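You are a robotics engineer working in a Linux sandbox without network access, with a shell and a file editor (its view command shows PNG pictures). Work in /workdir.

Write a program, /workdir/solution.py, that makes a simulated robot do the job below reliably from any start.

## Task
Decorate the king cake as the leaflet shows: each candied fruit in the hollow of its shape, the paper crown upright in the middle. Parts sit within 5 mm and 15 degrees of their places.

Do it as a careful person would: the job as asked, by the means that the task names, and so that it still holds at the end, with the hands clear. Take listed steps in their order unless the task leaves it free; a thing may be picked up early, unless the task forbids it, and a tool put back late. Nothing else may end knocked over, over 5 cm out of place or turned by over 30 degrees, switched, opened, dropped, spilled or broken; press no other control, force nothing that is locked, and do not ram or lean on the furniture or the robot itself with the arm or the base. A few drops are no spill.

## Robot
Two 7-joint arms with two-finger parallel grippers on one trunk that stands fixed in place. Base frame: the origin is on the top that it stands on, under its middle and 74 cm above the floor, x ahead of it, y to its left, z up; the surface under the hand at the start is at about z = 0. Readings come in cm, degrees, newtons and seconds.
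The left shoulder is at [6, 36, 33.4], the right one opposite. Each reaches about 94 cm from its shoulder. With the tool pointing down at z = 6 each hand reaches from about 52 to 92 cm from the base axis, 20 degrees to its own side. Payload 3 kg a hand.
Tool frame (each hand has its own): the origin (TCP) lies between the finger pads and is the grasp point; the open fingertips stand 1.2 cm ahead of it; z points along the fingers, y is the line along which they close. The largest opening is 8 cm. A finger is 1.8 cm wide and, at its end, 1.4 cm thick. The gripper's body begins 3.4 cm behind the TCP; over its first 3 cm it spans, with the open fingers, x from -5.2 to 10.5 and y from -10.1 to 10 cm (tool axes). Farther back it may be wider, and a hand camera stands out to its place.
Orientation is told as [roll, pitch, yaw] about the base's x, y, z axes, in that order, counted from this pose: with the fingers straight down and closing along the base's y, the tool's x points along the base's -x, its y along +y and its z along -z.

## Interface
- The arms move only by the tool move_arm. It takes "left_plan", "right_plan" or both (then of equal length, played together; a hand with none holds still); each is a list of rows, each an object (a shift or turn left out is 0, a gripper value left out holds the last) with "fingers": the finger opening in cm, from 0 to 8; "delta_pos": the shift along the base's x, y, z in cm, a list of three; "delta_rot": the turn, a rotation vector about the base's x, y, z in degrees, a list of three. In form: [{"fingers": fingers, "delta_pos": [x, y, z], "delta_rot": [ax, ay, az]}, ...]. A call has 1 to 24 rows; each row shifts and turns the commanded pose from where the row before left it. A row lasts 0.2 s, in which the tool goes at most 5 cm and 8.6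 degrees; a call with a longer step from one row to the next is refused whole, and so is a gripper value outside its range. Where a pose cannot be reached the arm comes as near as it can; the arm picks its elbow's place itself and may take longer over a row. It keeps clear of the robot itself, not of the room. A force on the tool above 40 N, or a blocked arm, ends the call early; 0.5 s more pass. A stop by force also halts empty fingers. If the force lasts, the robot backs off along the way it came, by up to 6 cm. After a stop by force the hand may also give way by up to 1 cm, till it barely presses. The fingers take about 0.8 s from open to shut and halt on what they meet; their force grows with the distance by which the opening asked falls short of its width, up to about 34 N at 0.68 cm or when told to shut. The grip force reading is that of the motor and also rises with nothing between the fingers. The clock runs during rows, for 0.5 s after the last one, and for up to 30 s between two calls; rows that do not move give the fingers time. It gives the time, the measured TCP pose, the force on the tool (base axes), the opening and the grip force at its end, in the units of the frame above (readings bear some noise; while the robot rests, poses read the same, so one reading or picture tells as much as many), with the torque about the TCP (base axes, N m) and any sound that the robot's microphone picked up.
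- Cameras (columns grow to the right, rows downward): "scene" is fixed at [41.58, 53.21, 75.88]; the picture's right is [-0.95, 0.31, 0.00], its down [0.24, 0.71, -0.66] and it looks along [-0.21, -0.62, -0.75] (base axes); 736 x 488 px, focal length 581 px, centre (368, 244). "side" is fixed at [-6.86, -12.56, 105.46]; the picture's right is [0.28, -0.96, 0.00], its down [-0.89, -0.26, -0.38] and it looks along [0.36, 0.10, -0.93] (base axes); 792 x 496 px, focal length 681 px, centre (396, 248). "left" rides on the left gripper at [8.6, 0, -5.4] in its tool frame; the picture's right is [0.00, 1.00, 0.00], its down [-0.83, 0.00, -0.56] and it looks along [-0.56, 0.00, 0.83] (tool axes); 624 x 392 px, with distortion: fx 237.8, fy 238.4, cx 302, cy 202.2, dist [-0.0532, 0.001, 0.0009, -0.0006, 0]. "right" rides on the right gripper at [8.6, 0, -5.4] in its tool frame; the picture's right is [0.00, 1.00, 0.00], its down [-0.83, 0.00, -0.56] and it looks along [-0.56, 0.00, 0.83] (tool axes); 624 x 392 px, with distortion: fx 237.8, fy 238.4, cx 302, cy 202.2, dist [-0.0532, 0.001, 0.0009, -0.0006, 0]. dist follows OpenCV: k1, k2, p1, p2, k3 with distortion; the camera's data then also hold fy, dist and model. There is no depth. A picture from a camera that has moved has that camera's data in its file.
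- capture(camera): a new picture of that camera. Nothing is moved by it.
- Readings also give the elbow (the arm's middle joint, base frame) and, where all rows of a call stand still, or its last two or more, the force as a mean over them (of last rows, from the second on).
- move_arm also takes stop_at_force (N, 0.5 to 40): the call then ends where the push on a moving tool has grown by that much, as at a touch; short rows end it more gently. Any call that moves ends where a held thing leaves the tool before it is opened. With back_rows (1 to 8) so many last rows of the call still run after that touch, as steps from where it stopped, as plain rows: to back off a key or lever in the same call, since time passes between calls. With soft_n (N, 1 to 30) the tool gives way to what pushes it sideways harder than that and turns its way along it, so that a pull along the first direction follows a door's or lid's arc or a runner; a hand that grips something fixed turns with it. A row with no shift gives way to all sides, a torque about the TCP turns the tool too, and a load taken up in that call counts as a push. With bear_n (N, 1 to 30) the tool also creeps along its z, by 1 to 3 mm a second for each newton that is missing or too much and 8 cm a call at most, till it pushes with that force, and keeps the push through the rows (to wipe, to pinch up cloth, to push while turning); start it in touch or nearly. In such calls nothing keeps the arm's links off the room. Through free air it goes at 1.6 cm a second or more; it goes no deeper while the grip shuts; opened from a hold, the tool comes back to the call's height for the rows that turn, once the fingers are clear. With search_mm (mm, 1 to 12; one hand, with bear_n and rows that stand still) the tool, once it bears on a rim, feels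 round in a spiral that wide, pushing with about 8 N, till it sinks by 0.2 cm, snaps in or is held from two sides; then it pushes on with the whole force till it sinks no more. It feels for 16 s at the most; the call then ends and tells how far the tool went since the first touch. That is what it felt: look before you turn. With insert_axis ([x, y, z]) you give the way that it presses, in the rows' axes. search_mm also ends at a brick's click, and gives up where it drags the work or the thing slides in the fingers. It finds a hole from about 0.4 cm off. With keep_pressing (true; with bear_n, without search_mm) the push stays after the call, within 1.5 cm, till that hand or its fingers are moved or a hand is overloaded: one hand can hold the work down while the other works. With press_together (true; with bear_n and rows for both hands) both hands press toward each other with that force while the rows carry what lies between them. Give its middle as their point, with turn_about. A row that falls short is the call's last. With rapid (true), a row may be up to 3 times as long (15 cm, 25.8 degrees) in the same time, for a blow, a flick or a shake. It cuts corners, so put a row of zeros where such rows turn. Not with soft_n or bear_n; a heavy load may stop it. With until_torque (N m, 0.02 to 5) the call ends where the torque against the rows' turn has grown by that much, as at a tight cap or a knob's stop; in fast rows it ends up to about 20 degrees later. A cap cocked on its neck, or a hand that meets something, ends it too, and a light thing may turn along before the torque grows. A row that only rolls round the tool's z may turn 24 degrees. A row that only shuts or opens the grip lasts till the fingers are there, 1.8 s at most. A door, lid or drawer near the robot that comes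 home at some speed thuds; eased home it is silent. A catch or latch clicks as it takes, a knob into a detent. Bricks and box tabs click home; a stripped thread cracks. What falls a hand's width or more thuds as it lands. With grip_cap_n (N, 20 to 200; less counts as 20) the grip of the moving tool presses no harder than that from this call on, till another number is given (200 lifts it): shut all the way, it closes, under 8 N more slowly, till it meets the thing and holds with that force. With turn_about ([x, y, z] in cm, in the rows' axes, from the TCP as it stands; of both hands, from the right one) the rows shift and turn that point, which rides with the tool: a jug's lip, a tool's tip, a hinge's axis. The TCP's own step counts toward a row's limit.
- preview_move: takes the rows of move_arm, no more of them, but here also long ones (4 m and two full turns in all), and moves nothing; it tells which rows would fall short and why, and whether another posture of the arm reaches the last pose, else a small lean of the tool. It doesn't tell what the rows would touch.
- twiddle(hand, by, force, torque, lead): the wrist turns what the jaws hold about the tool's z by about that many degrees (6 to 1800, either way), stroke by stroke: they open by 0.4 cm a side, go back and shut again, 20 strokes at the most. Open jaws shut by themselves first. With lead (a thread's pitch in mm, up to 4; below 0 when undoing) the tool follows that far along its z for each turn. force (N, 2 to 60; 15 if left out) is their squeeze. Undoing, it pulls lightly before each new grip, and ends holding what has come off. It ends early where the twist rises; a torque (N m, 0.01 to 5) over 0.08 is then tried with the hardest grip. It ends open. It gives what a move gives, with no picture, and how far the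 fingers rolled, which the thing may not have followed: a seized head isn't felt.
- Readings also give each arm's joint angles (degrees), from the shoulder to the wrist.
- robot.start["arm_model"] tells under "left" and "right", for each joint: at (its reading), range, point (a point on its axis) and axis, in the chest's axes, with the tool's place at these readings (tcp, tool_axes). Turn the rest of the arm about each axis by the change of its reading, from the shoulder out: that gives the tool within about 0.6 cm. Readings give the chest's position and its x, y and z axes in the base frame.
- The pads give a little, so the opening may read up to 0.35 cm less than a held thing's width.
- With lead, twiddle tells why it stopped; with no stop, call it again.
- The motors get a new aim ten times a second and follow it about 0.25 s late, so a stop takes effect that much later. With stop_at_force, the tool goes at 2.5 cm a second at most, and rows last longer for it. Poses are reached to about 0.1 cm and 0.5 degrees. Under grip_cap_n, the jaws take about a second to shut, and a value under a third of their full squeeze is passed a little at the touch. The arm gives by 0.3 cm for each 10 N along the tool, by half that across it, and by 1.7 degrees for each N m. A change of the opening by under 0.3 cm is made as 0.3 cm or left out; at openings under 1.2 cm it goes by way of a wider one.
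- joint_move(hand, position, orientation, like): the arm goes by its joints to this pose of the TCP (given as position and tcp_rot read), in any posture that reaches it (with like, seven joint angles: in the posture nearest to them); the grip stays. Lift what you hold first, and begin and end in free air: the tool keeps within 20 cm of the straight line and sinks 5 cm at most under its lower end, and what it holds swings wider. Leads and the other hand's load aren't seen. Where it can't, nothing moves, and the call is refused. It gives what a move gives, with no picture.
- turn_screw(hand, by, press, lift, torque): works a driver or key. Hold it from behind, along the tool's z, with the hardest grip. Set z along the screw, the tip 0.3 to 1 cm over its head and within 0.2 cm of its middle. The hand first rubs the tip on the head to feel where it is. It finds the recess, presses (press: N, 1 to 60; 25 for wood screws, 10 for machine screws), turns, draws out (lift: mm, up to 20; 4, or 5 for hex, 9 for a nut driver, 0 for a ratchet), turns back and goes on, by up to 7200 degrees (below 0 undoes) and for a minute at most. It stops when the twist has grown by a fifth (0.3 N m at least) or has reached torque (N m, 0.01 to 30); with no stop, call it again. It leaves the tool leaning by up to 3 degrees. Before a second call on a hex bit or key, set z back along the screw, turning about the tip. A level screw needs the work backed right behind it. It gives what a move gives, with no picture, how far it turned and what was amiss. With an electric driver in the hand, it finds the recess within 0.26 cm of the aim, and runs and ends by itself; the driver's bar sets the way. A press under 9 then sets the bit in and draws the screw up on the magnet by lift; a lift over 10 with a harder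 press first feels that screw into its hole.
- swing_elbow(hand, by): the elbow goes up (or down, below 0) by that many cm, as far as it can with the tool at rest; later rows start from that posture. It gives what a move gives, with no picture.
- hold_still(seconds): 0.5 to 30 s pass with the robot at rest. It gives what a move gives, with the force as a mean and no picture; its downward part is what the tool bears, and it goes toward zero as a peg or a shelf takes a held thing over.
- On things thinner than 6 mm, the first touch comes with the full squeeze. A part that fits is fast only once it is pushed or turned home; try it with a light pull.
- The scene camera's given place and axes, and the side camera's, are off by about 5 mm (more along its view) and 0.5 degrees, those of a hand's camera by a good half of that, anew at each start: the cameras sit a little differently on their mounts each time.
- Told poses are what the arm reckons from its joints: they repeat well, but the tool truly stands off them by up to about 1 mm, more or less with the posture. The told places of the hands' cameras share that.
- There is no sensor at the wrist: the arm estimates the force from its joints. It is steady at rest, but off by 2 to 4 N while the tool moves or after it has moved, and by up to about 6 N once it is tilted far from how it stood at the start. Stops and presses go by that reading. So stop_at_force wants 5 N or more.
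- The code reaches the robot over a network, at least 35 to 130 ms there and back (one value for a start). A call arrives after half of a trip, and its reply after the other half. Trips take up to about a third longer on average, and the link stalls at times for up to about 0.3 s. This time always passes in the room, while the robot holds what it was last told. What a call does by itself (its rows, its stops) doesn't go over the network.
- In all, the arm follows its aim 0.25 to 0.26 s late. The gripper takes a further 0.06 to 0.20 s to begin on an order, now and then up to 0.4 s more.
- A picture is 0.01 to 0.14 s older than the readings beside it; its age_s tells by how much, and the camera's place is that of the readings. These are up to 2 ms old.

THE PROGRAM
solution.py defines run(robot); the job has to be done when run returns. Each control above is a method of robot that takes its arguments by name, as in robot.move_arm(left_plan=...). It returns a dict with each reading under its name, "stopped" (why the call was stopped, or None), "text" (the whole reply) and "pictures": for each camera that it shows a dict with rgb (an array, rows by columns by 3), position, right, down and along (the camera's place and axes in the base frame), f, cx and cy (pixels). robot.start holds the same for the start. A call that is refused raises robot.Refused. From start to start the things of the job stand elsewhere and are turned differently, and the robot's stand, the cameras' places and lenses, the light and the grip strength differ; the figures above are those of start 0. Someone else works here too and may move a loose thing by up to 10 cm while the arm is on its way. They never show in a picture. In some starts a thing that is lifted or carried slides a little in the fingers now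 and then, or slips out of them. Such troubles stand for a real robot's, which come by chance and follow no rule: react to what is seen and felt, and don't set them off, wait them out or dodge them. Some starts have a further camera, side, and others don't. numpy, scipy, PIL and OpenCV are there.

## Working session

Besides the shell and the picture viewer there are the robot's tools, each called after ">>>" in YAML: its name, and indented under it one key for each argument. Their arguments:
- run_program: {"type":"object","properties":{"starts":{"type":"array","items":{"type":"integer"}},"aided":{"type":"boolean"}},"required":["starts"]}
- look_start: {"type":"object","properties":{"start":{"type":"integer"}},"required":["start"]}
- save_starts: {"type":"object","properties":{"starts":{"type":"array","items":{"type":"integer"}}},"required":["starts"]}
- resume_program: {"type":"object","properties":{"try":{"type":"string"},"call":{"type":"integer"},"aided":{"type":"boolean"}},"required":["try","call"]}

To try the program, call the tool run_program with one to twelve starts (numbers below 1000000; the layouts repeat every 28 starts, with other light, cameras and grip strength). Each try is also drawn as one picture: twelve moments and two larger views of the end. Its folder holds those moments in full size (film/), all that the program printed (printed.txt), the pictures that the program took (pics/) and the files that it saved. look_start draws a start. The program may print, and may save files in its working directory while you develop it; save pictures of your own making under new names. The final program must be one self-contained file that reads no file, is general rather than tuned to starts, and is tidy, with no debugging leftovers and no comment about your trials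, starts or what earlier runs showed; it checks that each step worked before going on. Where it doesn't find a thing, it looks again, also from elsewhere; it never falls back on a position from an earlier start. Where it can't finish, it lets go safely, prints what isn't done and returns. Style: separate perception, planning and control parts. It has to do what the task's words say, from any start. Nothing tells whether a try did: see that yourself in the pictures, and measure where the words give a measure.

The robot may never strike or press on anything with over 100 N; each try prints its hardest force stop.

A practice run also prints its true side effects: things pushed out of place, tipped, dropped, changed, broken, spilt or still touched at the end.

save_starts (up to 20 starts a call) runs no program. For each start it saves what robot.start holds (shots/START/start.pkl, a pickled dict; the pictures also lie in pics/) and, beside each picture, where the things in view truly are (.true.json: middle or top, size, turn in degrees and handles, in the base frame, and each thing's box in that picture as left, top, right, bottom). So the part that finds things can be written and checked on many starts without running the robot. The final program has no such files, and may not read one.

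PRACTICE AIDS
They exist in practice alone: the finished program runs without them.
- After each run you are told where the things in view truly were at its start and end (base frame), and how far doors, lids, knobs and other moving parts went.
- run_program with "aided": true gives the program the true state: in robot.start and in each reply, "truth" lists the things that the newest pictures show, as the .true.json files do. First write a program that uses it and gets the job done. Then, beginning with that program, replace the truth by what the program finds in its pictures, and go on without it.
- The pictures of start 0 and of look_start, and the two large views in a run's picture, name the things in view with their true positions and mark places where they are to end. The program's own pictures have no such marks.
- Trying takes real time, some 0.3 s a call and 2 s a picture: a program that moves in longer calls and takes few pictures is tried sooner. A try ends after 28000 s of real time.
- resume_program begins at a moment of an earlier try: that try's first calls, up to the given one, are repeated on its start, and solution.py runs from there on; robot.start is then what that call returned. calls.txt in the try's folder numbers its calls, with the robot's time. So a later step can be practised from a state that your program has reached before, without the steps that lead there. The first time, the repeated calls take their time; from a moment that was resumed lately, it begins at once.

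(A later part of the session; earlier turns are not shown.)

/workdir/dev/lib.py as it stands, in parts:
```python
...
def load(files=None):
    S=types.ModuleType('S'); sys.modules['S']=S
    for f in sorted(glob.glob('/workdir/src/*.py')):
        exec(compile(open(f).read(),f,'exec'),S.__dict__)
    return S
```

>>> run_program:
  starts: [0,19]
  aided: true

```text
start 0: the program ran to its end; ended at 453 s after 361 calls; force stops 0; side effects: rei fig1 broken; rei cherry2 broken; picture: runs/009_start0/film.png
truly, at the start (base frame, cm): candied orange middle [25.5, 19.3, 1.2], turned 29.0 degrees; candied cherry middle [29.9, -40.5, 1.4], turned -3.0 degrees; candied pumpkin strip middle [32.5, 14.2, 1.1], turned 21.0 degrees; candied fig middle [40.0, -31.9, 1.8], turned -13.0 degrees; candied orange middle [35.6, -39.4, 1.2], turned 33.0 degrees; candied cherry middle [36.5, 21.8, 1.4], turned 31.0 degrees; candied pumpkin strip middle [28.4, -33.9, 1.1], turned 35.0 degrees; candied fig middle [26.4, 13.0, 1.8], turned -3.0 degrees; candied orange middle [37.9, 15.2, 1.2], turned -4.0 degrees; candied cherry middle [31.1, 20.4, 1.4], turned 11.0 degrees; candied pumpkin strip middle [41.3, -38.3, 1.1], turned -11.0 degrees; candied fig middle [34.3, -32.8, 1.8], turned 28.0 degrees; paper crown middle [19.9, -57.4, 2.0], turned 5.0 degrees; leaflet middle [61.4, -4.1, 13.3], turned -94.0 degrees; king cake middle [33.7, -8.0, 2.8], turned -90.0 degrees; fruit dish middle [34.7, -36.1, 0.6], turned -78.0 degrees
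truly, at the end (base frame, cm): candied orange middle [37.8, -0.8, 5.6], turned 60.0 degrees; candied cherry middle [29.9, -40.5, 1.4], turned -3.0 degrees; candied pumpkin strip middle [32.5, 14.2, 1.1], turned 21.0 degrees; candied fig middle [40.0, -31.9, 1.8], turned -13.0 degrees; candied orange middle [38.0, -15.3, 5.6], turned 120.0 degrees; candied cherry middle [33.7, 0.4, 5.8], turned 25.0 degrees; candied pumpkin strip middle [28.4, -33.9, 1.1], turned 35.0 degrees; candied fig middle [41.0, -3.8, 6.2], turned -38.0 degrees; candied orange middle [25.4, -8.0, 5.6], turned 0.0 degrees; candied cherry middle [41.0, -12.2, 5.8], turned -31.0 degrees; candied pumpkin strip middle [41.3, -38.3, 1.1], turned -11.0 degrees; candied fig middle [34.3, -32.8, 1.8], turned 28.0 degrees; paper crown middle [19.9, -57.4, 2.0], turned 5.0 degrees; leaflet middle [57.0, 69.0, 13.3], turned -90.0 degrees; cinnamon shaker middle [34.7, 45.5, 4.1], turned -90.0 degrees; silver sieve middle [34.2, 55.0, 1.2], turned -90.0 degrees
2.01 4.8N off [0.03 0.   0.05] 0
#332 cherry l+20 c4 [ 29.9 -40.5] Trying again: joint_move was refused: it found no way there; nothing moved.
#336 cherry l+20 c4 [ 29.9 -40.5] Trying again: joint_move was refused: it found no way there; nothing moved.
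#337 cherry l+20 c4 [ 29.9 -40.5] Trying again: joint_move was refused: it found no way there; nothing moved.
#338 cherry l+20 c4 [ 29.9 -40.5] Trying again: joint_move was refused: it found no way there; nothing moved.
#339 cherry l+20 c4 [ 29.9 -40.5] Trying again: joint_move was refused: it found no way there; nothing moved.
#340 cherry l+20 c4 [ 29.9 -40.5] Trying again: joint_move was refused: it found no way there; nothing moved.
#341 cherry l+20 c4 [ 29.9 -40.5] Trying again: joint_move was refused: it found no way there; nothing moved.
#342 cherry l+20 c4 [ 29.9 -40.5] Trying again: joint_move was refused: it found no way there; nothing moved.
#343 cherry l+20 c4 [ 29.9 -40.5] Trying again: joint_move was refused: it found no way there; nothing moved.
#344 cherry l+20 c4 [ 29.9 -40.5] Trying again: joint_move was refused: it found no way there; nothing moved.
#345 paper  r+30 c12 [ 19.9 -57.4] Trying again: joint_move was refused: it found no way there; nothing moved.
#349 paper  r+30 c12 [ 19.9 -57.4] Trying again: joint_move was refused: it found no way there; nothing moved.
#350 paper  r+30 c12 [ 19.9 -57.4] Trying again: joint_move was refused: it found no way there; nothing moved.
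#351 paper  r+30 c12 [ 19.9 -57.4] Trying again: joint_move was refused: it found no way there; nothing moved.
#352 paper  r+30 c12 [ 19.9 -57.4] Trying again: joint_move was refused: it found no way there; nothing moved.
#353 paper  r+30 c12 [ 19.9 -57.4] Trying again: joint_move was refused: it found no way there; nothing moved.
#354 paper  r+30 c12 [ 19.9 -57.4] Trying again: joint_move was refused: it found no way there; nothing moved.
#355 paper  r+30 c12 [ 19.9 -57.4] Trying again: joint_move was refused: it found no way there; nothing moved.
#356 paper  r+30 c12 [ 19.9 -57.4] Trying again: joint_move was refused: it found no way there; nothing moved.
#357 paper  r+30 c12 [ 19.9 -57.4] Trying again: joint_move was refused: it found no way there; nothing moved.
#358 paper  r+30 c12 [ 19.9 -57.4] Trying again: joint_move was refused: it found no way there; nothing moved.
#359 paper  r+30 c12 [ 19.9 -57.4] Trying again: joint_move was refused: it found no way there; nothing moved.
calls 361 pics 87 cpu 65 sim 452.8

start 19: the program ran to its end; ended at 4 s after 5 calls; force stops 0; side effects: none; picture: runs/009_start19/film.png
truly, at the start (base frame, cm): candied orange middle [28.8, 39.0, 1.2], turned 15.0 degrees; candied cherry middle [21.4, -19.9, 1.4], turned -19.0 degrees; candied pumpkin strip middle [34.3, 32.3, 1.1], turned 6.0 degrees; candied fig middle [33.4, -14.4, 1.8], turned -28.0 degrees; candied orange middle [27.1, -20.4, 1.2], turned 17.0 degrees; candied cherry middle [40.0, 38.6, 1.4], turned 17.0 degrees; candied pumpkin strip middle [21.7, -13.2, 1.1], turned 20.0 degrees; candied fig middle [28.1, 32.7, 1.8], turned -18.0 degrees; candied orange middle [39.8, 31.9, 1.2], turned -18.0 degrees; candied cherry middle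 [34.4, 38.6, 1.4], turned -4.0 degrees; candied pumpkin strip middle [32.9, -20.9, 1.1], turned -27.0 degrees; candied fig middle [27.7, -13.7, 1.8], turned 13.0 degrees; paper crown middle [8.1, -21.5, 2.0], turned -23.0 degrees; leaflet middle [57.4, 6.3, 13.3], turned -92.0 degrees; fruit dish middle [34.3, 35.5, 0.6], turned -93.0 degrees; cinnamon shaker middle [29.7, 60.5, 4.1], turned -90.0 degrees
truly, at the end (base frame, cm): candied orange middle [28.8, 39.0, 1.2], turned 15.0 degrees; candied cherry middle [21.4, -19.9, 1.4], turned -19.0 degrees; candied pumpkin strip middle [34.3, 32.3, 1.1], turned 6.0 degrees; candied fig middle [33.4, -14.4, 1.8], turned -28.0 degrees; candied orange middle [27.1, -20.4, 1.2], turned 17.0 degrees; candied cherry middle [40.0, 38.6, 1.4], turned 17.0 degrees; candied pumpkin strip middle [21.7, -13.2, 1.1], turned 20.0 degrees; candied fig middle [28.1, 32.7, 1.8], turned -18.0 degrees; candied orange middle [39.8, 31.9, 1.2], turned -18.0 degrees; candied cherry middle [34.4, 38.6, 1.4], turned -4.0 degrees; candied pumpkin strip middle [32.9, -20.9, 1.1], turned -27.0 degrees; candied fig middle [27.7, -13.7, 1.8], turned 13.0 degrees; paper crown middle [8.1, -21.5, 2.0], turned -23.0 degrees; cinnamon shaker middle [29.7, 60.5, 4.1], turned -90.0 degrees; leaflet middle [52.1, 84.0, 13.3], turned -90.0 degrees; leaflet middle [57.4, 6.3, 13.3], turned -92.0 degrees
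Traceback (most recent call last):
  File "solution.py", line 1161, in run
    try: job.run()
         ~~~~~~~^^
  File "solution.py", line 1058, in run
    self.survey()
    ~~~~~~~~~~~^^
  File "solution.py", line 932, in survey
    self.park(hand)
    ~~~~~~~~~^^^^^^
  File "solution.py", line 896, in park
    self.travel(hand, self.planner.rest[hand])
    ~~~~~~~~~~~^^^^^^^^^^^^^^^^^^^^^^^^^^^^^^^
  File "solution.py", line 890, in travel
    raise Mishap(f"the {hand} arm has no clear route")
<run_path>.Mishap: the right arm has no clear route
calls 5 pics 2 cpu 0 sim 4.3
```

```bash
cd /workdir && cut -c1-220 runs/009_start0/printed.txt | uniq -f3 | head -60; cat > dev/showlog.py <<'E'
import pickle,sys,numpy as np
L=pickle.load(open(f'runs/{sys.argv[1]}/log.pkl','rb'))['log']; a,b=int(sys.argv[2]),int(sys.argv[3])
for e in L:
    if not a<=e['n']<=b: continue
    kw=e['kw']; h=kw.get('hand') or kw.get('camera') or ('left' if 'left_plan' in kw else 'right')
    st='/'.join(x for x in e['stack'] if x not in('run','call','f','do_step','picture'))[-42:]
    if 'refused' in e: print(e['n'],e['name'],st,'REFUSED',np.round(kw.get('position',0),1),np.round(kw.get('orientation',0)),np.round(kw.get('like',0)),e['refused'][:60]); continue
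    r=e['read']
    if e['name']=='capture': print(e['n'],'cap',h,st); continue
    print(e['n'],e['name'][:5],h[0],st,r['time_s'],r[h+'_position'],r[h+'_tcp_rot'],'F',r[h+'_ft_force'],'o',r[h+'_opening'],r[h+'_grip_force'],[round(x) for x in r[h+'_joint angles']],r['stopped'] or '', [l for l in r['text'].split('\n') if 'sound' in l or 'heard' in l] or '')
E
```

```text
#24 orange r+0 c1 [25.5 19.3] grip 1.98 2.5N off [-0.1  -0.07  0.05] 0
#42 orange r+20 c4 [ 35.6 -39.4] grip 1.94 2.6N off [ 0.1  -0.03  0.05] 0
#60 orange l+0 c2 [37.9 15.2] grip 1.71 29.3N off [ 0.1  -0.    0.05] 0
#79 pumpki l+10 c3 [ 28.4 -33.9] Trying again: joint_move was refused: it found no way there; nothing moved.
#104 fig l+10 c3 [ 34.3 -32.8] grip 2.36 21.1N    held not in truth
Trying again: the fig is not in the hand.
#115 fig r+0 c2 [ 40.  -31.9] grip 2.43 23.2N    held not in truth
Trying again: the fig is not in the hand.
#128 fig r+0 c1 [26.4 13. ] grip 2.74 1.9N off [0.03 0.   0.  ] 0
#146 fig r+0 c2 [ 40.  -31.9] Trying again: the fingers met nothing.
#290 cherry r+0 c1 [36.5 21.8] grip 1.56 24.0N off [ 0.   -0.    0.05] 0
#314 cherry r+0 c1 [31.1 20.4] grip 2.01 4.8N off [0.03 0.   0.05] 0
#332 cherry l+20 c4 [ 29.9 -40.5] Trying again: joint_move was refused: it found no way there; nothing moved.
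#345 paper  r+30 c12 [ 19.9 -57.4] Trying again: joint_move was refused: it found no way there; nothing moved.
calls 361 pics 87 cpu 65 sim 452.8
```

```bash
cd /workdir && python3 dev/showlog.py 009_start0 1 130 | cut -c1-230
```

```text
1 move_ l survey/rise/move 1.4 [48.37, -3.64, 35.98] [0.0, 0.0, 0.1] F [-0.4, 1.9, -3.4] o 8.02 0.0 [38, 4, 6, 109, 0, 67, 44]  
2 cap left survey/look
3 move_ r survey/rise/move 2.8 [38.39, -56.05, 36.04] [0.0, -0.1, 0.1] F [-0.7, -1.3, -0.3] o 8.02 0.0 [-33, -31, 1, 145, 0, 66, -32]  
4 cap right survey/look
5 joint l survey/park/travel/joint_move 5.4 [47.26, 51.14, 36.0] [0.0, 0.2, 110.2] F [0.4, -0.7, -0.6] o 8.02 0.1 [-20, -20, 0, 136, 0, 64, 90]  
6 joint r survey/park/travel/joint_move 7.7 [30.95, -50.86, 43.96] [0.1, -0.2, -59.8] F [-0.7, -1.0, 0.5] o 8.02 0.0 [-31, -50, 0, 145, 0, 84, 29]  
7 joint r survey/park/travel/joint_move 10.0 [37.21, -53.96, 36.02] [0.1, 0.1, -119.8] F [-1.4, -1.1, 0.8] o 8.02 0.0 [-30, -35, 0, 148, 0, 67, 90]  
8 joint l ey/circle_cake/look_from/travel/joint_move 13.0 [35.2, -10.89, 25.07] [0.4, 23.5, -60.0] F [2.0, 0.7, 0.1] o 8.02 0.1 [57, 20, 2, 102, -2, 82, -1]  
9 cap left survey/circle_cake/look_from/look
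10 joint l ey/circle_cake/look_from/travel/joint_move 18.3 [32.0, -4.85, 21.08] [0.1, 23.5, 119.9] F [1.2, -1.2, -2.8] o 8.02 0.2 [54, -5, 5, 154, 9, 7, -190]  
11 cap left survey/circle_cake/look_from/look
12 joint l ey/circle_cake/look_from/travel/joint_move 25.0 [37.15, -6.11, 17.18] [0.0, 23.4, 30.2] F [2.0, 1.6, -1.1] o 8.02 0.0 [40, 13, 8, 128, 29, 48, 57]  
13 cap left survey/circle_cake/look_from/look
14 joint l survey/look_at/look_from/travel/joint_move 27.4 [36.2, 20.55, 23.54] [-0.2, 23.3, -30.1] F [2.8, 0.1, -0.8] o 8.02 0.1 [29, -14, -1, 147, -1, 70, -2]  
15 cap left survey/look_at/look_from/look
16 joint l rcle_cake/look_from/park/travel/joint_move 30.5 [47.33, 51.05, 36.03] [0.0, 0.1, 110.2] F [1.1, -0.2, -0.9] o 8.02 0.0 [-19, -20, -1, 136, 0, 64, 90]  
17 joint r ey/circle_cake/look_from/travel/joint_move 33.6 [35.31, -5.09, 25.17] [0.0, 23.6, 60.1] F [-0.7, -1.6, 1.2] o 8.02 0.1 [44, -1, 4, 130, -5, 74, -9]  
18 cap right survey/circle_cake/look_from/look
19 joint r ey/circle_cake/look_from/travel/joint_move 38.7 [34.02, -7.61, 21.63] [-0.2, 8.3, -120.0] F [-1.7, -1.2, 0.4] o 8.02 0.1 [73, -20, -31, 160, -15, 31, -185]  
20 cap right survey/circle_cake/look_from/look
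21 joint r ey/circle_cake/look_from/travel/joint_move 45.0 [37.26, -9.95, 17.12] [-0.1, 23.6, -30.1] F [-0.4, -0.6, 1.6] o 8.02 0.1 [43, -2, -10, 146, 27, 50, 43]  
22 cap right survey/circle_cake/look_from/look
23 joint r survey/look_at/look_from/travel/joint_move 47.3 [36.63, -38.0, 23.56] [0.0, 23.4, -0.2] F [0.5, 1.1, 1.6] o 8.02 0.1 [-3, -20, 0, 152, -1, 71, -2]  
24 cap right survey/look_at/look_from/look
25 move_ r pick_up/set_fingers 49.9 [36.65, -37.96, 23.55] [-0.1, 23.4, -0.2] F [0.5, 1.1, 1.5] o 3.27 0.0 [-3, -20, 0, 152, -1, 71, -2]  
26 joint r pick_up/travel/joint_move 52.8 [25.47, 19.28, 10.55] [-0.1, 0.0, 28.9] F [-1.9, -0.5, 1.2] o 3.27 0.0 [71, 26, 0, 120, 0, 35, 42]  
27 cap right pick_up/sight/look
28 move_ r pick_up/move 54.3 [25.49, 19.25, 4.9] [0.0, 0.0, 28.9] F [-0.1, -0.2, -0.5] o 3.27 0.1 [71, 33, 0, 118, 0, 29, 42]  
29 cap right pick_up/sight/look
30 move_ r pick_up/move 56.4 [25.49, 19.29, 2.07] [0.0, 0.0, 28.9] F [0.1, -0.8, 0.4] o 3.27 0.1 [70, 37, 0, 117, 0, 26, 42]  
31 cap right pick_up/sight/look
32 move_ r pick_up/grip_gently/set_fingers 57.6 [25.49, 19.29, 2.07] [0.0, 0.0, 28.9] F [0.1, -0.8, 0.3] o 1.98 2.5 [70, 37, 0, 117, 0, 26, 42]  
33 move_ r pick_up/move 59.2 [25.47, 19.23, 10.63] [0.0, 0.0, 28.9] F [-1.3, -0.7, 0.1] o 1.98 2.8 [70, 26, 0, 120, 0, 35, 42]  
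34 cap right pick_up/look
35 joint r set_down/travel/joint_move 61.5 [37.89, -0.75, 10.6] [0.2, -0.1, 59.9] F [-0.8, 0.2, 0.8] o 1.98 2.9 [46, 12, 2, 142, -1, 25, -12]  
36 cap right set_down/look
37 move_ r set_down/move 62.9 [37.86, -0.8, 8.13] [0.1, 0.0, 59.8] F [-2.0, -0.3, 0.7] o 1.98 3.0 [46, 16, 2, 142, -1, 22, -11]  
38 cap right set_down/look
39 move_ r set_down/move 64.3 [37.8, -0.84, 7.0] [0.1, 0.0, 59.8] F [-2.2, -1.2, 0.2] o 1.98 2.7 [46, 18, 2, 142, -2, 20, -11]  
40 move_ r set_down/set_fingers 65.1 [37.8, -0.85, 6.99] [0.1, 0.0, 59.8] F [-2.2, -1.1, 0.4] o 2.58 0.1 [46, 18, 2, 142, -2, 20, -11]  
41 move_ r set_down/move 66.5 [37.86, -0.79, 11.6] [0.1, 0.0, 59.8] F [-1.8, -1.0, 0.5] o 2.58 0.2 [45, 11, 3, 142, -1, 27, -11]  
42 cap right set_down/look
43 move_ r pick_up/set_fingers 68.3 [37.86, -0.78, 11.58] [0.1, 0.0, 59.8] F [-2.0, -1.1, 0.6] o 3.27 0.1 [45, 11, 3, 142, -1, 27, -11]  
44 joint r pick_up/travel/joint_move 70.8 [35.6, -39.4, 10.6] [0.1, 19.8, 32.8] F [-1.7, -1.0, 0.3] o 3.27 0.1 [-12, -5, 10, 163, -17, 39, -21]  
45 cap right pick_up/sight/look
46 move_ r pick_up/move 72.4 [35.63, -39.37, 5.11] [0.0, 19.9, 32.8] F [-0.9, -1.2, 1.3] o 3.27 0.1 [-13, 8, 8, 161, -27, 30, -12]  
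47 cap right pick_up/sight/look
48 move_ r pick_up/move 74.5 [35.68, -39.35, 2.2] [0.0, 19.9, 32.8] F [-1.0, -1.0, 1.2] o 3.27 0.0 [-12, 15, 6, 159, -33, 26, -7]  
49 cap right pick_up/sight/look
50 move_ r pick_up/grip_gently/set_fingers 75.6 [35.67, -39.35, 2.21] [0.0, 19.9, 32.8] F [-0.9, -1.1, 1.2] o 1.94 2.6 [-12, 15, 6, 159, -33, 26, -7]  
51 move_ r pick_up/move 77.2 [35.6, -39.35, 10.58] [0.0, 19.8, 32.8] F [-0.9, -0.8, 1.4] o 1.94 2.9 [-13, -5, 10, 163, -17, 39, -21]  
52 cap right pick_up/look
53 joint r set_down/travel/joint_move 79.4 [37.88, -15.13, 10.73] [-0.1, 20.0, 119.9] F [-0.8, -0.7, 1.7] o 1.94 3.5 [26, 2, 10, 155, -42, 31, -46]  
54 cap right set_down/look
55 move_ r set_down/move 80.7 [37.8, -15.12, 8.35] [-0.1, 19.9, 119.8] F [-2.1, -0.2, 1.8] o 1.94 2.8 [26, 7, 9, 154, -47, 29, -41]  
56 cap right set_down/look
57 move_ r set_down/move 82.1 [37.94, -15.2, 7.18] [-0.1, 19.9, 119.9] F [-1.8, -0.9, 1.5] o 1.94 2.9 [26, 10, 8, 153, -50, 28, -38]  
58 move_ r set_down/set_fingers 83.1 [37.93, -15.2, 7.18] [-0.1, 19.9, 119.9] F [-1.8, -0.9, 1.8] o 2.55 0.0 [26, 10, 8, 153, -50, 28, -38]  
59 move_ r set_down/move 84.3 [37.88, -15.22, 11.71] [-0.1, 19.9, 119.8] F [-1.3, -1.1, 2.3] o 2.55 0.1 [26, 0, 10, 156, -39, 32, -48]  
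60 cap right set_down/look
61 joint r pick_up/park/travel/joint_move 88.9 [37.18, -53.97, 36.01] [0.0, -0.1, -120.0] F [-2.0, 0.2, -0.4] o 2.55 0.1 [-30, -35, 0, 148, 0, 67, 90]  
62 move_ l pick_up/set_fingers 90.1 [47.31, 51.02, 36.01] [0.0, 0.0, 110.0] F [0.7, 1.4, -1.0] o 3.34 0.1 [-19, -20, -1, 136, 0, 64, 90]  
63 joint l pick_up/travel/joint_move 92.4 [37.87, 15.16, 10.54] [0.2, -0.1, -4.0] F [2.6, 2.2, -1.8] o 3.34 0.1 [27, 1, 6, 160, -1, 19, 30]  
64 cap left pick_up/sight/look
65 move_ l pick_up/move 94.0 [37.91, 15.22, 4.91] [0.1, 0.0, -3.9] F [1.5, 1.2, 0.3] o 3.34 0.1 [32, 13, 1, 158, -2, 9, 30]  
66 cap left pick_up/sight/look
67 move_ l pick_up/move 96.0 [37.88, 15.2, 2.01] [0.1, 0.0, -3.9] F [1.7, 0.7, -0.7] o 3.34 0.1 [33, 20, 0, 156, -2, 4, 31]  
68 cap left pick_up/sight/look
69 move_ l pick_up/grip_gently/set_fingers 97.4 [37.88, 15.2, 2.02] [0.1, 0.0, -3.9] F [1.7, 0.6, -0.7] o 1.71 29.3 [33, 20, 0, 156, -2, 4, 31] stopped in row 1 (left hand): the held thing left the tool; the commanded pose is now 
70 move_ l pick_up/move 99.0 [37.83, 15.25, 10.58] [0.1, 0.0, -3.8] F [1.7, 0.8, -0.8] o 1.71 29.1 [32, 1, 2, 160, 0, 19, 30]  
71 cap left pick_up/look
72 joint l set_down/travel/joint_move 101.1 [25.21, -8.03, 10.58] [0.1, 0.0, -0.3] F [1.0, 2.0, -1.8] o 1.71 29.3 [62, 13, 4, 141, -2, 26, 68]  
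73 cap left set_down/look
74 move_ l set_down/move 102.4 [25.2, -8.09, 8.21] [0.2, 0.0, -0.3] F [0.1, 1.7, 0.5] o 1.71 28.8 [66, 17, 1, 141, -1, 23, 67]  
75 cap left set_down/look
76 move_ l set_down/move 103.8 [25.33, -8.03, 6.97] [0.2, 0.0, -0.3] F [1.4, 2.2, -0.2] o 1.71 28.9 [65, 19, 1, 140, -1, 21, 67]  
77 move_ l set_down/set_fingers 104.8 [25.32, -8.03, 6.97] [0.2, 0.0, 0.2] F [1.2, 1.7, -0.4] o 2.62 0.1 [65, 19, 1, 140, -1, 21, 67]  
78 move_ l set_down/move 106.2 [25.28, -8.01, 11.56] [0.2, 0.0, 0.2] F [0.0, 0.5, -3.2] o 2.62 0.0 [65, 12, 1, 141, -1, 27, 67]  
79 cap left set_down/look
80 move_ l pick_up/set_fingers 108.4 [25.29, -8.02, 11.55] [0.1, 0.0, 0.2] F [0.0, 0.5, -3.2] o 2.62 0.1 [65, 12, 1, 141, -1, 27, 67]  
81 joint_move pick_up/travel/joint_move REFUSED [ 28.4 -33.9  10.6] [   0.   10. -145.] [ 65.  52.  13.  74. -23.  60. -59.] it found no way there; nothing moved
82 move_ l recover/rise/move 109.3 [25.26, -7.99, 12.56] [0.1, 0.0, 0.2] F [-0.3, 1.1, -4.1] o 2.62 0.0 [65, 10, 1, 141, -1, 29, 67]  
83 move_ l pick_up/set_fingers 111.3 [25.26, -8.0, 12.56] [0.1, 0.0, 0.2] F [-0.2, 1.1, -4.0] o 2.62 0.0 [65, 10, 1, 141, -1, 29, 67]  
84 joint_move pick_up/travel/joint_move REFUSED [ 28.4 -33.9  10.6] [   0.   10. -145.] [ 65.  52.  13.  74. -23.  60. -59.] it found no way there; nothing moved
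85 move_ l pick_up/set_fingers 113.3 [25.26, -8.0, 12.55] [0.1, 0.0, 0.2] F [-0.3, 1.0, -4.0] o 2.62 0.1 [65, 10, 1, 141, -1, 29, 67]  
86 joint_move pick_up/travel/joint_move REFUSED [ 28.4 -33.9  10.6] [   0.   10. -145.] [ 65.  52.  13.  74. -23.  60. -59.] it found no way there; nothing moved
87 move_ l pick_up/set_fingers 115.2 [25.26, -8.0, 12.55] [0.1, 0.0, 0.2] F [-0.3, 1.0, -4.0] o 2.62 0.0 [65, 10, 1, 141, -1, 29, 67]  
88 joint_move pick_up/travel/joint_move REFUSED [ 28.4 -33.9  10.6] [   0.   10. -145.] [ 65.  52.  13.  74. -23.  60. -59.] it found no way there; nothing moved
89 move_ l pick_up/set_fingers 117.2 [25.26, -8.0, 12.55] [0.1, 0.0, 0.2] F [-0.2, 1.1, -4.0] o 2.62 0.1 [65, 10, 1, 141, -1, 29, 67]  
90 joint_move pick_up/travel/joint_move REFUSED [ 28.4 -33.9  10.6] [   0.   10. -145.] [ 65.  52.  13.  74. -23.  60. -59.] it found no way there; nothing moved
91 move_ l pick_up/set_fingers 119.1 [25.26, -8.0, 12.55] [0.1, 0.0, 0.2] F [-0.2, 1.1, -4.0] o 2.62 0.0 [65, 10, 1, 141, -1, 29, 67]  
92 joint_move pick_up/travel/joint_move REFUSED [ 28.4 -33.9  10.6] [   0.   10. -145.] [ 65.  52.  13.  74. -23.  60. -59.] it found no way there; nothing moved
93 move_ l pick_up/set_fingers 121.1 [25.26, -8.0, 12.56] [0.1, 0.0, 0.2] F [-0.3, 1.1, -4.1] o 2.62 0.1 [65, 10, 1, 141, -1, 29, 67]  
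94 joint_move pick_up/travel/joint_move REFUSED [ 28.4 -33.9  10.6] [   0.   10. -145.] [ 65.  52.  13.  74. -23.  60. -59.] it found no way there; nothing moved
95 move_ l pick_up/set_fingers 123.3 [25.26, -8.0, 12.55] [0.1, 0.0, 0.2] F [-0.2, 1.1, -4.0] o 2.62 0.0 [65, 10, 1, 141, -1, 29, 67]  
96 joint_move pick_up/travel/joint_move REFUSED [ 28.4 -33.9  10.6] [   0.   10. -145.] [ 65.  52.  13.  74. -23.  60. -59.] it found no way there; nothing moved
97 move_ l pick_up/set_fingers 125.4 [25.26, -8.0, 12.56] [0.1, 0.0, 0.2] F [-0.2, 1.1, -4.0] o 2.62 0.1 [65, 10, 1, 141, -1, 29, 67]  
98 joint_move pick_up/travel/joint_move REFUSED [ 28.4 -33.9  10.6] [   0.   10. -145.] [ 65.  52.  13.  74. -23.  60. -59.] it found no way there; nothing moved
99 move_ l pick_up/set_fingers 127.5 [25.26, -8.0, 12.56] [0.1, 0.0, 0.2] F [-0.2, 1.0, -4.0] o 2.62 0.1 [65, 10, 1, 141, -1, 29, 67]  
100 joint_move pick_up/travel/joint_move REFUSED [ 28.4 -33.9  10.6] [   0.   10. -145.] [ 65.  52.  13.  74. -23.  60. -59.] it found no way there; nothing moved
101 move_ l pick_up/set_fingers 129.6 [25.26, -8.0, 12.56] [0.1, 0.0, 0.2] F [-0.1, 1.1, -4.0] o 2.62 0.1 [65, 10, 1, 141, -1, 29, 67]  
102 joint_move pick_up/travel/joint_move REFUSED [ 28.4 -33.9  10.6] [   0.   10. -145.] [ 65.  52.  13.  74. -23.  60. -59.] it found no way there; nothing moved
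103 move_ l pick_up/set_fingers 131.8 [25.26, -8.0, 12.56] [0.1, 0.0, 0.2] F [0.0, 1.1, -3.9] o 2.62 0.1 [65, 10, 1, 141, -1, 29, 67]  
104 joint_move pick_up/travel/joint_move REFUSED [ 28.4 -33.9  10.6] [   0.   10. -145.] [ 65.  52.  13.  74. -23.  60. -59.] it found no way there; nothing moved
105 move_ l pick_up/set_fingers 134.8 [25.26, -8.0, 12.56] [0.1, 0.0, 0.2] F [-0.1, 1.1, -4.0] o 4.1 0.0 [65, 10, 1, 141, -1, 29, 67]  
106 joint l pick_up/travel/joint_move 140.7 [34.25, -32.79, 10.58] [-0.1, 10.0, 140.3] F [0.9, 3.2, -1.3] o 4.1 0.1 [72, 46, -4, 86, -3, 39, -148]  
107 cap left pick_up/sight/look
108 move_ l pick_up/move 142.2 [34.27, -32.76, 5.0] [0.0, 10.0, 140.4] F [1.6, 1.3, -0.7] o 4.1 0.1 [71, 52, -3, 84, -4, 35, -147]  
109 cap left pick_up/sight/look
110 move_ l pick_up/move 144.3 [34.29, -32.77, 2.13] [0.0, 10.0, 140.4] F [-0.6, -0.5, -1.5] o 4.1 0.0 [71, 56, -3, 82, -5, 33, -147]  
111 cap left pick_up/sight/look
112 move_ l pick_up/grip_gently/set_fingers 145.4 [34.3, -32.77, 2.14] [0.0, 10.0, 140.4] F [-0.6, -0.7, -1.7] o 2.36 21.1 [71, 56, -3, 82, -5, 33, -147]  
113 move_ l pick_up/move 147.0 [34.3, -32.76, 10.57] [0.0, 10.0, 140.4] F [-0.1, 1.1, -1.7] o 2.7 0.0 [71, 46, -3, 86, -4, 39, -148]  
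114 cap left pick_up/look
115 move_ l recover/rise/move 147.9 [34.3, -32.76, 12.62] [0.0, 10.0, 140.4] F [1.8, 0.9, -3.2] o 2.7 0.0 [71, 44, -3, 86, -4, 41, -148]  
116 joint l pick_up/park/travel/joint_move 153.2 [54.85, 14.83, 29.01] [-0.1, -0.2, -52.3] F [1.2, 0.0, -1.4] o 2.7 0.1 [26, 0, -3, 125, 0, 55, -29]  
117 joint l pick_up/park/travel/joint_move 156.8 [47.35, 51.08, 36.01] [-0.1, 0.1, 110.2] F [0.9, -0.3, -2.9] o 2.7 0.0 [-20, -20, 0, 136, 0, 64, 90]  
118 move_ r pick_up/set_fingers 157.8 [37.18, -53.97, 36.0] [0.0, -0.1, -120.0] F [-1.9, 0.2, -0.7] o 4.07 0.0 [-30, -35, 0, 148, 0, 67, 90]  
119 joint r pick_up/travel/joint_move 160.8 [40.0, -31.93, 10.56] [0.2, 0.0, 9.4] F [-1.0, -0.6, 1.0] o 4.07 0.0 [6, -4, 1, 166, 1, 17, -3]  
120 cap right pick_up/sight/look
121 move_ r pick_up/move 162.3 [40.02, -31.93, 4.91] [0.2, 0.0, 9.3] F [-1.1, -0.5, -0.5] o 4.07 0.2 [6, 10, 1, 164, 1, 5, -3]  
122 cap right pick_up/sight/look
123 move_ r pick_up/move 164.4 [39.96, -31.91, 2.09] [0.2, 0.0, 9.3] F [-0.3, -0.4, 1.2] o 4.07 0.1 [6, 17, 1, 163, 1, 0, -3]  
124 cap right pick_up/sight/look
125 move_ r pick_up/grip_gently/set_fingers 165.6 [39.95, -31.92, 2.1] [0.2, -0.1, 9.3] F [-0.4, -0.5, 1.3] o 2.43 23.2 [6, 17, 1, 163, 1, 0, -3]  
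126 move_ r pick_up/move 167.2 [39.92, -31.9, 10.57] [0.2, -0.1, 9.3] F [-1.1, -1.1, -0.2] o 2.66 0.1 [6, -4, 1, 167, 1, 17, -3]  
127 cap right pick_up/look
128 move_ r recover/rise/move 168.1 [39.87, -31.91, 12.59] [0.2, -0.1, 9.3] F [-1.5, -0.7, -0.6] o 2.66 0.1 [6, -9, 1, 167, 1, 22, -3]  
129 move_ r pick_up/set_fingers 170.6 [39.89, -31.91, 12.58] [0.2, 0.0, 9.3] F [-1.4, -0.6, -0.4] o 4.07 0.1 [6, -9, 1, 167, 1, 22, -3]  
130 joint r pick_up/travel/joint_move 173.7 [26.39, 12.99, 10.58] [-0.1, -0.1, -25.3] F [-1.3, -1.0, 0.0] o 4.07 0.0 [67, 19, 0, 131, 0, 30, 93]  
```

```bash
cd /workdir && python3 - <<'E'
import pickle
L=pickle.load(open('runs/009_start0/log.pkl','rb'))['log']
pt=0;n=0
for e in L:
    if 'refused' in e or e['name']=='capture': continue
    r=e['read']; kw=e['kw']; h=kw.get('hand') or ('left' if 'left_plan' in kw else 'right')
    if 'grip_gently' in e['stack'] or (prev if n else False):
        if 160<e['n']<285 and e['n']%1==0 and not e['n']<175: pass
        else: print(e['n'],h[0],kw.get(h+'_plan',[{}])[0].get('fingers'),'dt',round(r['time_s']-pt,1),'o',r[h+'_opening'],r[h+'_grip_force'],r['stopped'])
    prev='grip_gently' in e['stack']; n=1; pt=r['time_s']
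print([e for e in L if e['n']==69][0]['read']['text'][:400])
print([e for e in L if e['n']==112][0]['read']['text'][:200])
for n in (111,114,124,127,148,150):
    for e in L:
        if e['n']==n and e['truth']: print(n,[(t['centre'],t['size'],t['tilt']) for t in e['truth'] if 'fig' in t['name']])
E
grep -h -A3 -B1 "open" runs/004_start0/printed.txt | awk '{print}' | grep -o "left [0-9.]* \|open [0-9.]* [0-9.]*\|^----.*" | paste -sd' ' | fold -w 220; grep -n "fingers" runs/004_start0/calls.txt | head -40 | cut -c1-160
```

```text
32 r 1.9 dt 1.2 o 1.98 2.5 None
33 r None dt 1.6 o 1.98 2.8 None
50 r 1.9 dt 1.1 o 1.94 2.6 None
51 r None dt 1.6 o 1.94 2.9 None
69 l 1.9 dt 1.4 o 1.71 29.3 stopped in row 1 (left hand): the held thing left the tool; the commanded pose is now the measured one
70 l None dt 1.6 o 1.71 29.1 None
112 l 2.7 dt 1.1 o 2.36 21.1 None
113 l None dt 1.6 o 2.7 0.0 None
125 r 2.7 dt 1.2 o 2.43 23.2 None
126 r None dt 1.6 o 2.66 0.1 None
136 r 2.7 dt 1.4 o 2.74 1.9 None
137 r None dt 1.6 o 2.74 2.4 None
154 r 2.7 dt 1.1 o 2.74 0.1 None
155 r 3.2 dt 1.0 o 3.23 0.0 None
156 r 2.6 dt 1.0 o 2.62 0.0 None
157 r 3.2 dt 1.1 o 3.23 0.1 None
158 r 2.5 dt 1.0 o 2.55 0.1 None
159 r 3.2 dt 1.0 o 3.23 0.0 None
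160 r 2.4 dt 1.7 o 2.43 0.1 None
161 r 3.2 dt 1.0 o 3.23 0.0 None
162 r None dt 1.6 o 3.23 0.0 None
170 r 2.7 dt 1.2 o 2.74 0.0 None
171 r 3.2 dt 1.0 o 3.23 0.1 None
172 r 2.6 dt 1.0 o 2.62 0.1 None
173 r 3.2 dt 1.0 o 3.23 0.0 None
174 r 2.5 dt 1.0 o 2.51 0.1 None
285 r 3.2 dt 1.0 o 3.23 0.1 None
286 r 2.5 dt 1.0 o 2.51 0.1 None
287 r 3.2 dt 1.0 o 3.23 0.1 None
288 r 2.4 dt 1.0 o 2.43 0.1 None
289 r 3.2 dt 1.0 o 3.23 0.1 None
290 r None dt 1.6 o 3.23 0.1 None
298 r 2.1 dt 5.7 o 2.13 0.6 None
299 r 2.6 dt 1.1 o 2.62 0.1 None
300 r 2.0 dt 1.7 o 2.01 0.1 None
301 r 2.6 dt 1.1 o 2.62 0.2 None
302 r 1.9 dt 5.6 o 1.94 0.6 None
303 r 2.6 dt 1.0 o 2.62 0.1 None
304 r 1.8 dt 1.2 o 1.56 24.0 None
305 r None dt 1.6 o 1.56 23.9 None
322 r 2.1 dt 1.1 o 2.01 4.8 None
323 r None dt 1.6 o 2.01 4.5 None
time_s: 97.4
left_position: [37.88, 15.2, 2.02]
left_tcp_rot: [0.1, 0.0, -3.9]
left_ft_force: [1.7, 0.6, -0.7]
left_mean force: [1.64, 0.62, -0.6]
left_moment: [0.01, 0.2, -0.04]
left_opening: 1.71
left_grip_force: 29.3
left_joint angles: [32.7, 19.5, 0.1, 156.4, -2.0, 4.1, 30.8]
left_elbow: [21.39, 26.08, 60.5]
right_position: [37.18, -53.97, 36.0]
right_tcp_rot: [0.0, -0.1, -120.0]
right_ft_forc
time_s: 145.4
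left_position: [34.3, -32.77, 2.14]
left_tcp_rot: [0.0, 10.0, 140.4]
left_ft_force: [-0.6, -0.7, -1.7]
left_mean force: [-0.63, -0.55, -1.58]
left_moment: [0.08, -0.12, -0.07]
left_openi
111 [([40.0, -31.9, 1.8], [2.8, 2.8, 2.8], 0), ([26.4, 13.0, 1.8], [2.8, 2.8, 2.8], 0), ([34.3, -32.8, 1.8], [2.8, 2.8, 2.8], 0)]
114 [([40.0, -31.9, 1.8], [2.8, 2.8, 2.8], 0), ([26.4, 13.0, 1.8], [2.8, 2.8, 2.8], 0), ([34.3, -32.8, 1.8], [2.8, 2.8, 2.8], 0)]
124 [([40.0, -31.9, 1.8], [2.8, 2.8, 2.8], 0), ([26.4, 13.0, 1.8], [2.8, 2.8, 2.8], 0), ([34.3, -32.8, 1.8], [2.8, 2.8, 2.8], 0)]
127 [([40.0, -31.9, 1.8], [2.8, 2.8, 2.8], 0), ([26.4, 13.0, 1.8], [2.8, 2.8, 2.8], 0), ([34.3, -32.8, 1.8], [2.8, 2.8, 2.8], 0)]
148 [([40.0, -31.9, 1.8], [2.8, 2.8, 2.8], 0), ([41.0, -3.8, 6.2], [2.8, 2.8, 2.8], 0), ([34.3, -32.8, 1.8], [2.8, 2.8, 2.8], 0)]
150 [([40.0, -31.9, 1.8], [2.8, 2.8, 2.8], 0), ([41.0, -3.8, 6.2], [2.8, 2.8, 2.8], 0), ([34.3, -32.8, 1.8], [2.8, 2.8, 2.8], 0)]
left 1.6  open 8.02 0.0 ---- (37.9, 15.2) 0 left 3.0  open 3.38 0.0 left 4.5  open 3.38 0.1 left 5.9  open 2.58 0.1 left 6.9  open 2.28 0.1 left 7.9  open 2.01 0.6 left 9.1  open 1.86 9.3 left 10.7  open 1.86 9.1 left 13
.0  open 1.86 8.7 left 14.3  open 1.86 9.1 left 15.2  open 1.86 9.4 left 16.5  open 2.77 0.0 left 17.8  open 2.77 0.1 ---- (32.5, 14.2) 1 left 19.5  open 2.77 0.2 left 21.1  open 2.77 0.1 left 22.8  open 0.0 25.5 left 24
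.0  open 0.0 25.4 left 25.6  open 0.0 26.0 left 27.5  open 0.0 25.2 left 28.8  open 0.0 25.8 left 29.8  open 0.0 25.0 left 31.0  open 2.2 0.0 left 32.3  open 2.2 0.0 ---- (26.4, 13.0) 2 left 35.0  open 4.22 0.0 left 36.7
  open 4.22 0.1 left 38.3  open 1.56 33.4 left 39.5  open 1.48 33.5 left 41.0  open 1.48 33.9 left 42.8  open 1.48 34.1 left 44.3  open 1.48 33.4 left 46.0  open 1.48 34.0 left 47.2  open 3.61 0.0 left 48.5  open 3.61 0.
1 ---- (36.5, 21.8) 3 left 50.6  open 3.61 0.1 left 52.1  open 3.61 0.0 left 53.7  open 2.51 0.0 left 54.7  open 2.2 0.1 left 56.2  open 2.2 0.4 left 58.7  open 2.2 0.3 left 60.0  open 2.2 0.3 left 60.9  open 2.2 0.2 lef
t 62.2  open 3.0 0.1 left 63.5  open 3.0 0.2
```

```bash
cd /workdir && cat > solution.py <<'E'
def run(robot):
    h='left'; t=[0]
    def f(w,n=1):
        r=robot.move_arm(left_plan=[{'fingers':w}]*n); dt=r['time_s']-t[0]; t[0]=r['time_s']
        return r[h+'_opening'],r[h+'_grip_force'],round(dt,1),'S' if r['stopped'] else ''
    for w in (2.73,2.76,2.79,2.82,2.85,2.88):
        o=[]
        for k in range(4): f(3.5); o.append(f(w)[0])
        print('free',w,o)
    for w0 in (3.3,2.4):
      for w in (2.04,2.0,1.98,1.96,1.94,1.92,1.9,1.85):
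        o=[]
        for k in range(6):
            f(w0); a=f(w); o.append('%.2f/%.1f%s%s'%(a[0],a[1],'' if a[2]<1.5 else '(%.1f)'%a[2],a[3]))
        print(w0,w,' '.join(o))
E
```

```text
(no output)
```

>>> resume_program:
  try: "009_start0"
  call: 67
  aided: true

```text
start 0: the program ran to its end; ended at 386 s after 240 calls; force stops 0; side effects: rei orange3 is still touched; picture: runs/010_start0/film.png
truly, at the start (base frame, cm): candied orange middle [25.5, 19.3, 1.2], turned 29.0 degrees; candied cherry middle [29.9, -40.5, 1.4], turned -3.0 degrees; candied pumpkin strip middle [32.5, 14.2, 1.1], turned 21.0 degrees; candied fig middle [40.0, -31.9, 1.8], turned -13.0 degrees; candied orange middle [35.6, -39.4, 1.2], turned 33.0 degrees; candied cherry middle [36.5, 21.8, 1.4], turned 31.0 degrees; candied pumpkin strip middle [28.4, -33.9, 1.1], turned 35.0 degrees; candied fig middle [26.4, 13.0, 1.8], turned -3.0 degrees; candied orange middle [37.9, 15.2, 1.2], turned -4.0 degrees; candied cherry middle [31.1, 20.4, 1.4], turned 11.0 degrees; candied pumpkin strip middle [41.3, -38.3, 1.1], turned -11.0 degrees; candied fig middle [34.3, -32.8, 1.8], turned 28.0 degrees; paper crown middle [19.9, -57.4, 2.0], turned 5.0 degrees; leaflet middle [61.4, -4.1, 13.3], turned -94.0 degrees; king cake middle [33.7, -8.0, 2.8], turned -90.0 degrees; fruit dish middle [34.7, -36.1, 0.6], turned -78.0 degrees
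truly, at the end (base frame, cm): candied orange middle [37.8, -0.8, 5.6], turned 60.0 degrees; candied cherry middle [29.9, -40.5, 1.4], turned -3.0 degrees; candied pumpkin strip middle [32.5, 14.2, 1.1], turned 21.0 degrees; candied fig middle [40.0, -31.9, 1.8], turned -13.0 degrees; candied orange middle [38.0, -15.3, 5.6], turned 120.0 degrees; candied cherry middle [36.5, 21.8, 1.4], turned 31.0 degrees; candied pumpkin strip middle [28.4, -33.9, 1.1], turned 35.0 degrees; candied fig middle [26.4, 13.0, 1.8], turned -3.0 degrees; candied orange middle [37.8, 15.3, 1.2], turned -4.0 degrees; candied cherry middle [31.1, 20.4, 1.4], turned 11.0 degrees; candied pumpkin strip middle [41.3, -38.3, 1.1], turned -11.0 degrees; candied fig middle [34.3, -32.8, 1.8], turned 28.0 degrees; paper crown middle [19.9, -57.4, 2.0], turned 5.0 degrees; fruit dish middle [31.7, 17.3, 0.6], turned -78.0 degrees; king cake middle [33.7, -8.0, 2.8], turned -90.0 degrees; leaflet middle [61.4, -4.1, 13.3], turned -94.0 degrees
free 2.73 [2.74, 2.74, 2.74, 2.74]
free 2.76 [2.74, 2.74, 2.74, 2.74]
free 2.79 [2.85, 2.85, 2.85, 2.85]
free 2.82 [2.85, 2.85, 2.85, 2.85]
free 2.85 [2.85, 2.85, 2.85, 2.85]
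free 2.88 [2.85, 2.85, 2.85, 2.85]
3.3 2.04 2.05/0.2 2.05/0.1 2.05/0.0 2.05/0.0 2.05/0.0 2.05/0.2
3.3 2.0 2.05/0.0 2.05/0.1 2.05/0.0 2.05/0.1 2.05/0.1 2.05/0.0
3.3 1.98 1.98/1.9 2.01/0.8 1.90/6.1 2.01/0.6(5.6) 1.90/5.9 1.79/25.9
3.3 1.96 2.01/0.8 1.90/6.4 1.90/6.1 1.90/5.9 1.90/5.8 1.90/5.9
3.3 1.94 1.98/2.2 1.90/6.6 1.98/2.2 1.90/6.6 1.98/2.1 1.75/28.8(1.5)
3.3 1.92 1.86/6.1 1.94/2.4 1.86/6.7 1.94/2.5 1.86/5.6 1.94/2.5
3.3 1.9 1.94/2.9 1.71/28.8 1.86/6.9 1.94/2.3 1.86/6.5 1.94/2.2
3.3 1.85 1.94/3.3 1.94/3.2 1.94/3.6 1.94/3.3 1.94/3.2 1.94/3.3
2.4 2.04 2.01/0.0 2.01/0.0 2.01/0.1 2.01/0.0 2.01/0.2 2.01/0.0
2.4 2.0 2.01/0.1 2.01/0.1 2.01/0.0 2.01/0.1 2.01/0.1 2.01/0.0
2.4 1.98 2.01/0.0 2.01/0.1 2.01/0.1 2.01/0.1 2.01/0.2 2.01/0.1
2.4 1.96 1.98/2.0 1.98/0.9 1.98/0.0(5.6) 2.01/0.3(5.6) 2.01/0.5(5.6) 2.01/0.5(5.6)
2.4 1.94 1.94/2.1 1.98/0.6(5.6) 1.86/6.0 1.71/26.0 1.98/1.1 1.98/1.4(5.6)
2.4 1.92 1.94/2.1 1.86/6.0 1.86/6.1 1.86/6.1 1.86/6.3 1.86/6.9
2.4 1.9 1.94/1.6 1.86/6.2 1.94/2.3 1.86/6.7 1.94/1.9 1.86/6.3
2.4 1.85 1.71/27.0(1.6)S 1.94/3.7 1.94/3.1 1.94/3.6 1.94/3.3 1.94/3.0
```

```bash
cd /workdir && cat > solution.py <<'E'
def run(robot):
    h='left'; t=[0]
    def call(rows,**kw):
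        r=robot.move_arm(left_plan=rows,**kw); dt=r['time_s']-t[0]; t[0]=r['time_s']
        return '%.2f/%.1f(%.1f)%s'%(r[h+'_opening'],r[h+'_grip_force'],dt,'S' if r['stopped'] else '')
    def test(name,rows,w0=3.3,n=10,**kw):
        o=[]
        for k in range(n):
            call([{'fingers':w0}]); o.append(call(rows,**kw))
        print(name,' '.join(o))
    up=lambda w,s:{'fingers':w,'delta_pos':[0,0,s]}
    for w in (1.85,1.8,1.7,1.6): test('A%s'%w,[{'fingers':w}])
    for w in (1.93,1.83):
        test('B%s'%w,[up(w,.02),up(w,-.02)],w0=2.6)
        test('B6%s'%w,[up(w,.02),up(w,-.02)]*3,w0=2.6)
        test('C%s'%w,[{'fingers':2.35},{'fingers':w}])
        test('G%s'%w,[up(2.63-(2.63-w)*(k+1)/14,.02*(-1)**k) for k in range(14)],w0=2.63)
        test('E%s'%w,[{'fingers':w}],soft_n=20)
    for w in (1.93,1.83,1.6): test('D%s'%w,[{'fingers':w}],grip_cap_n=20)
    call([{'fingers':3.3}])
E
```

```text
(no output)
```

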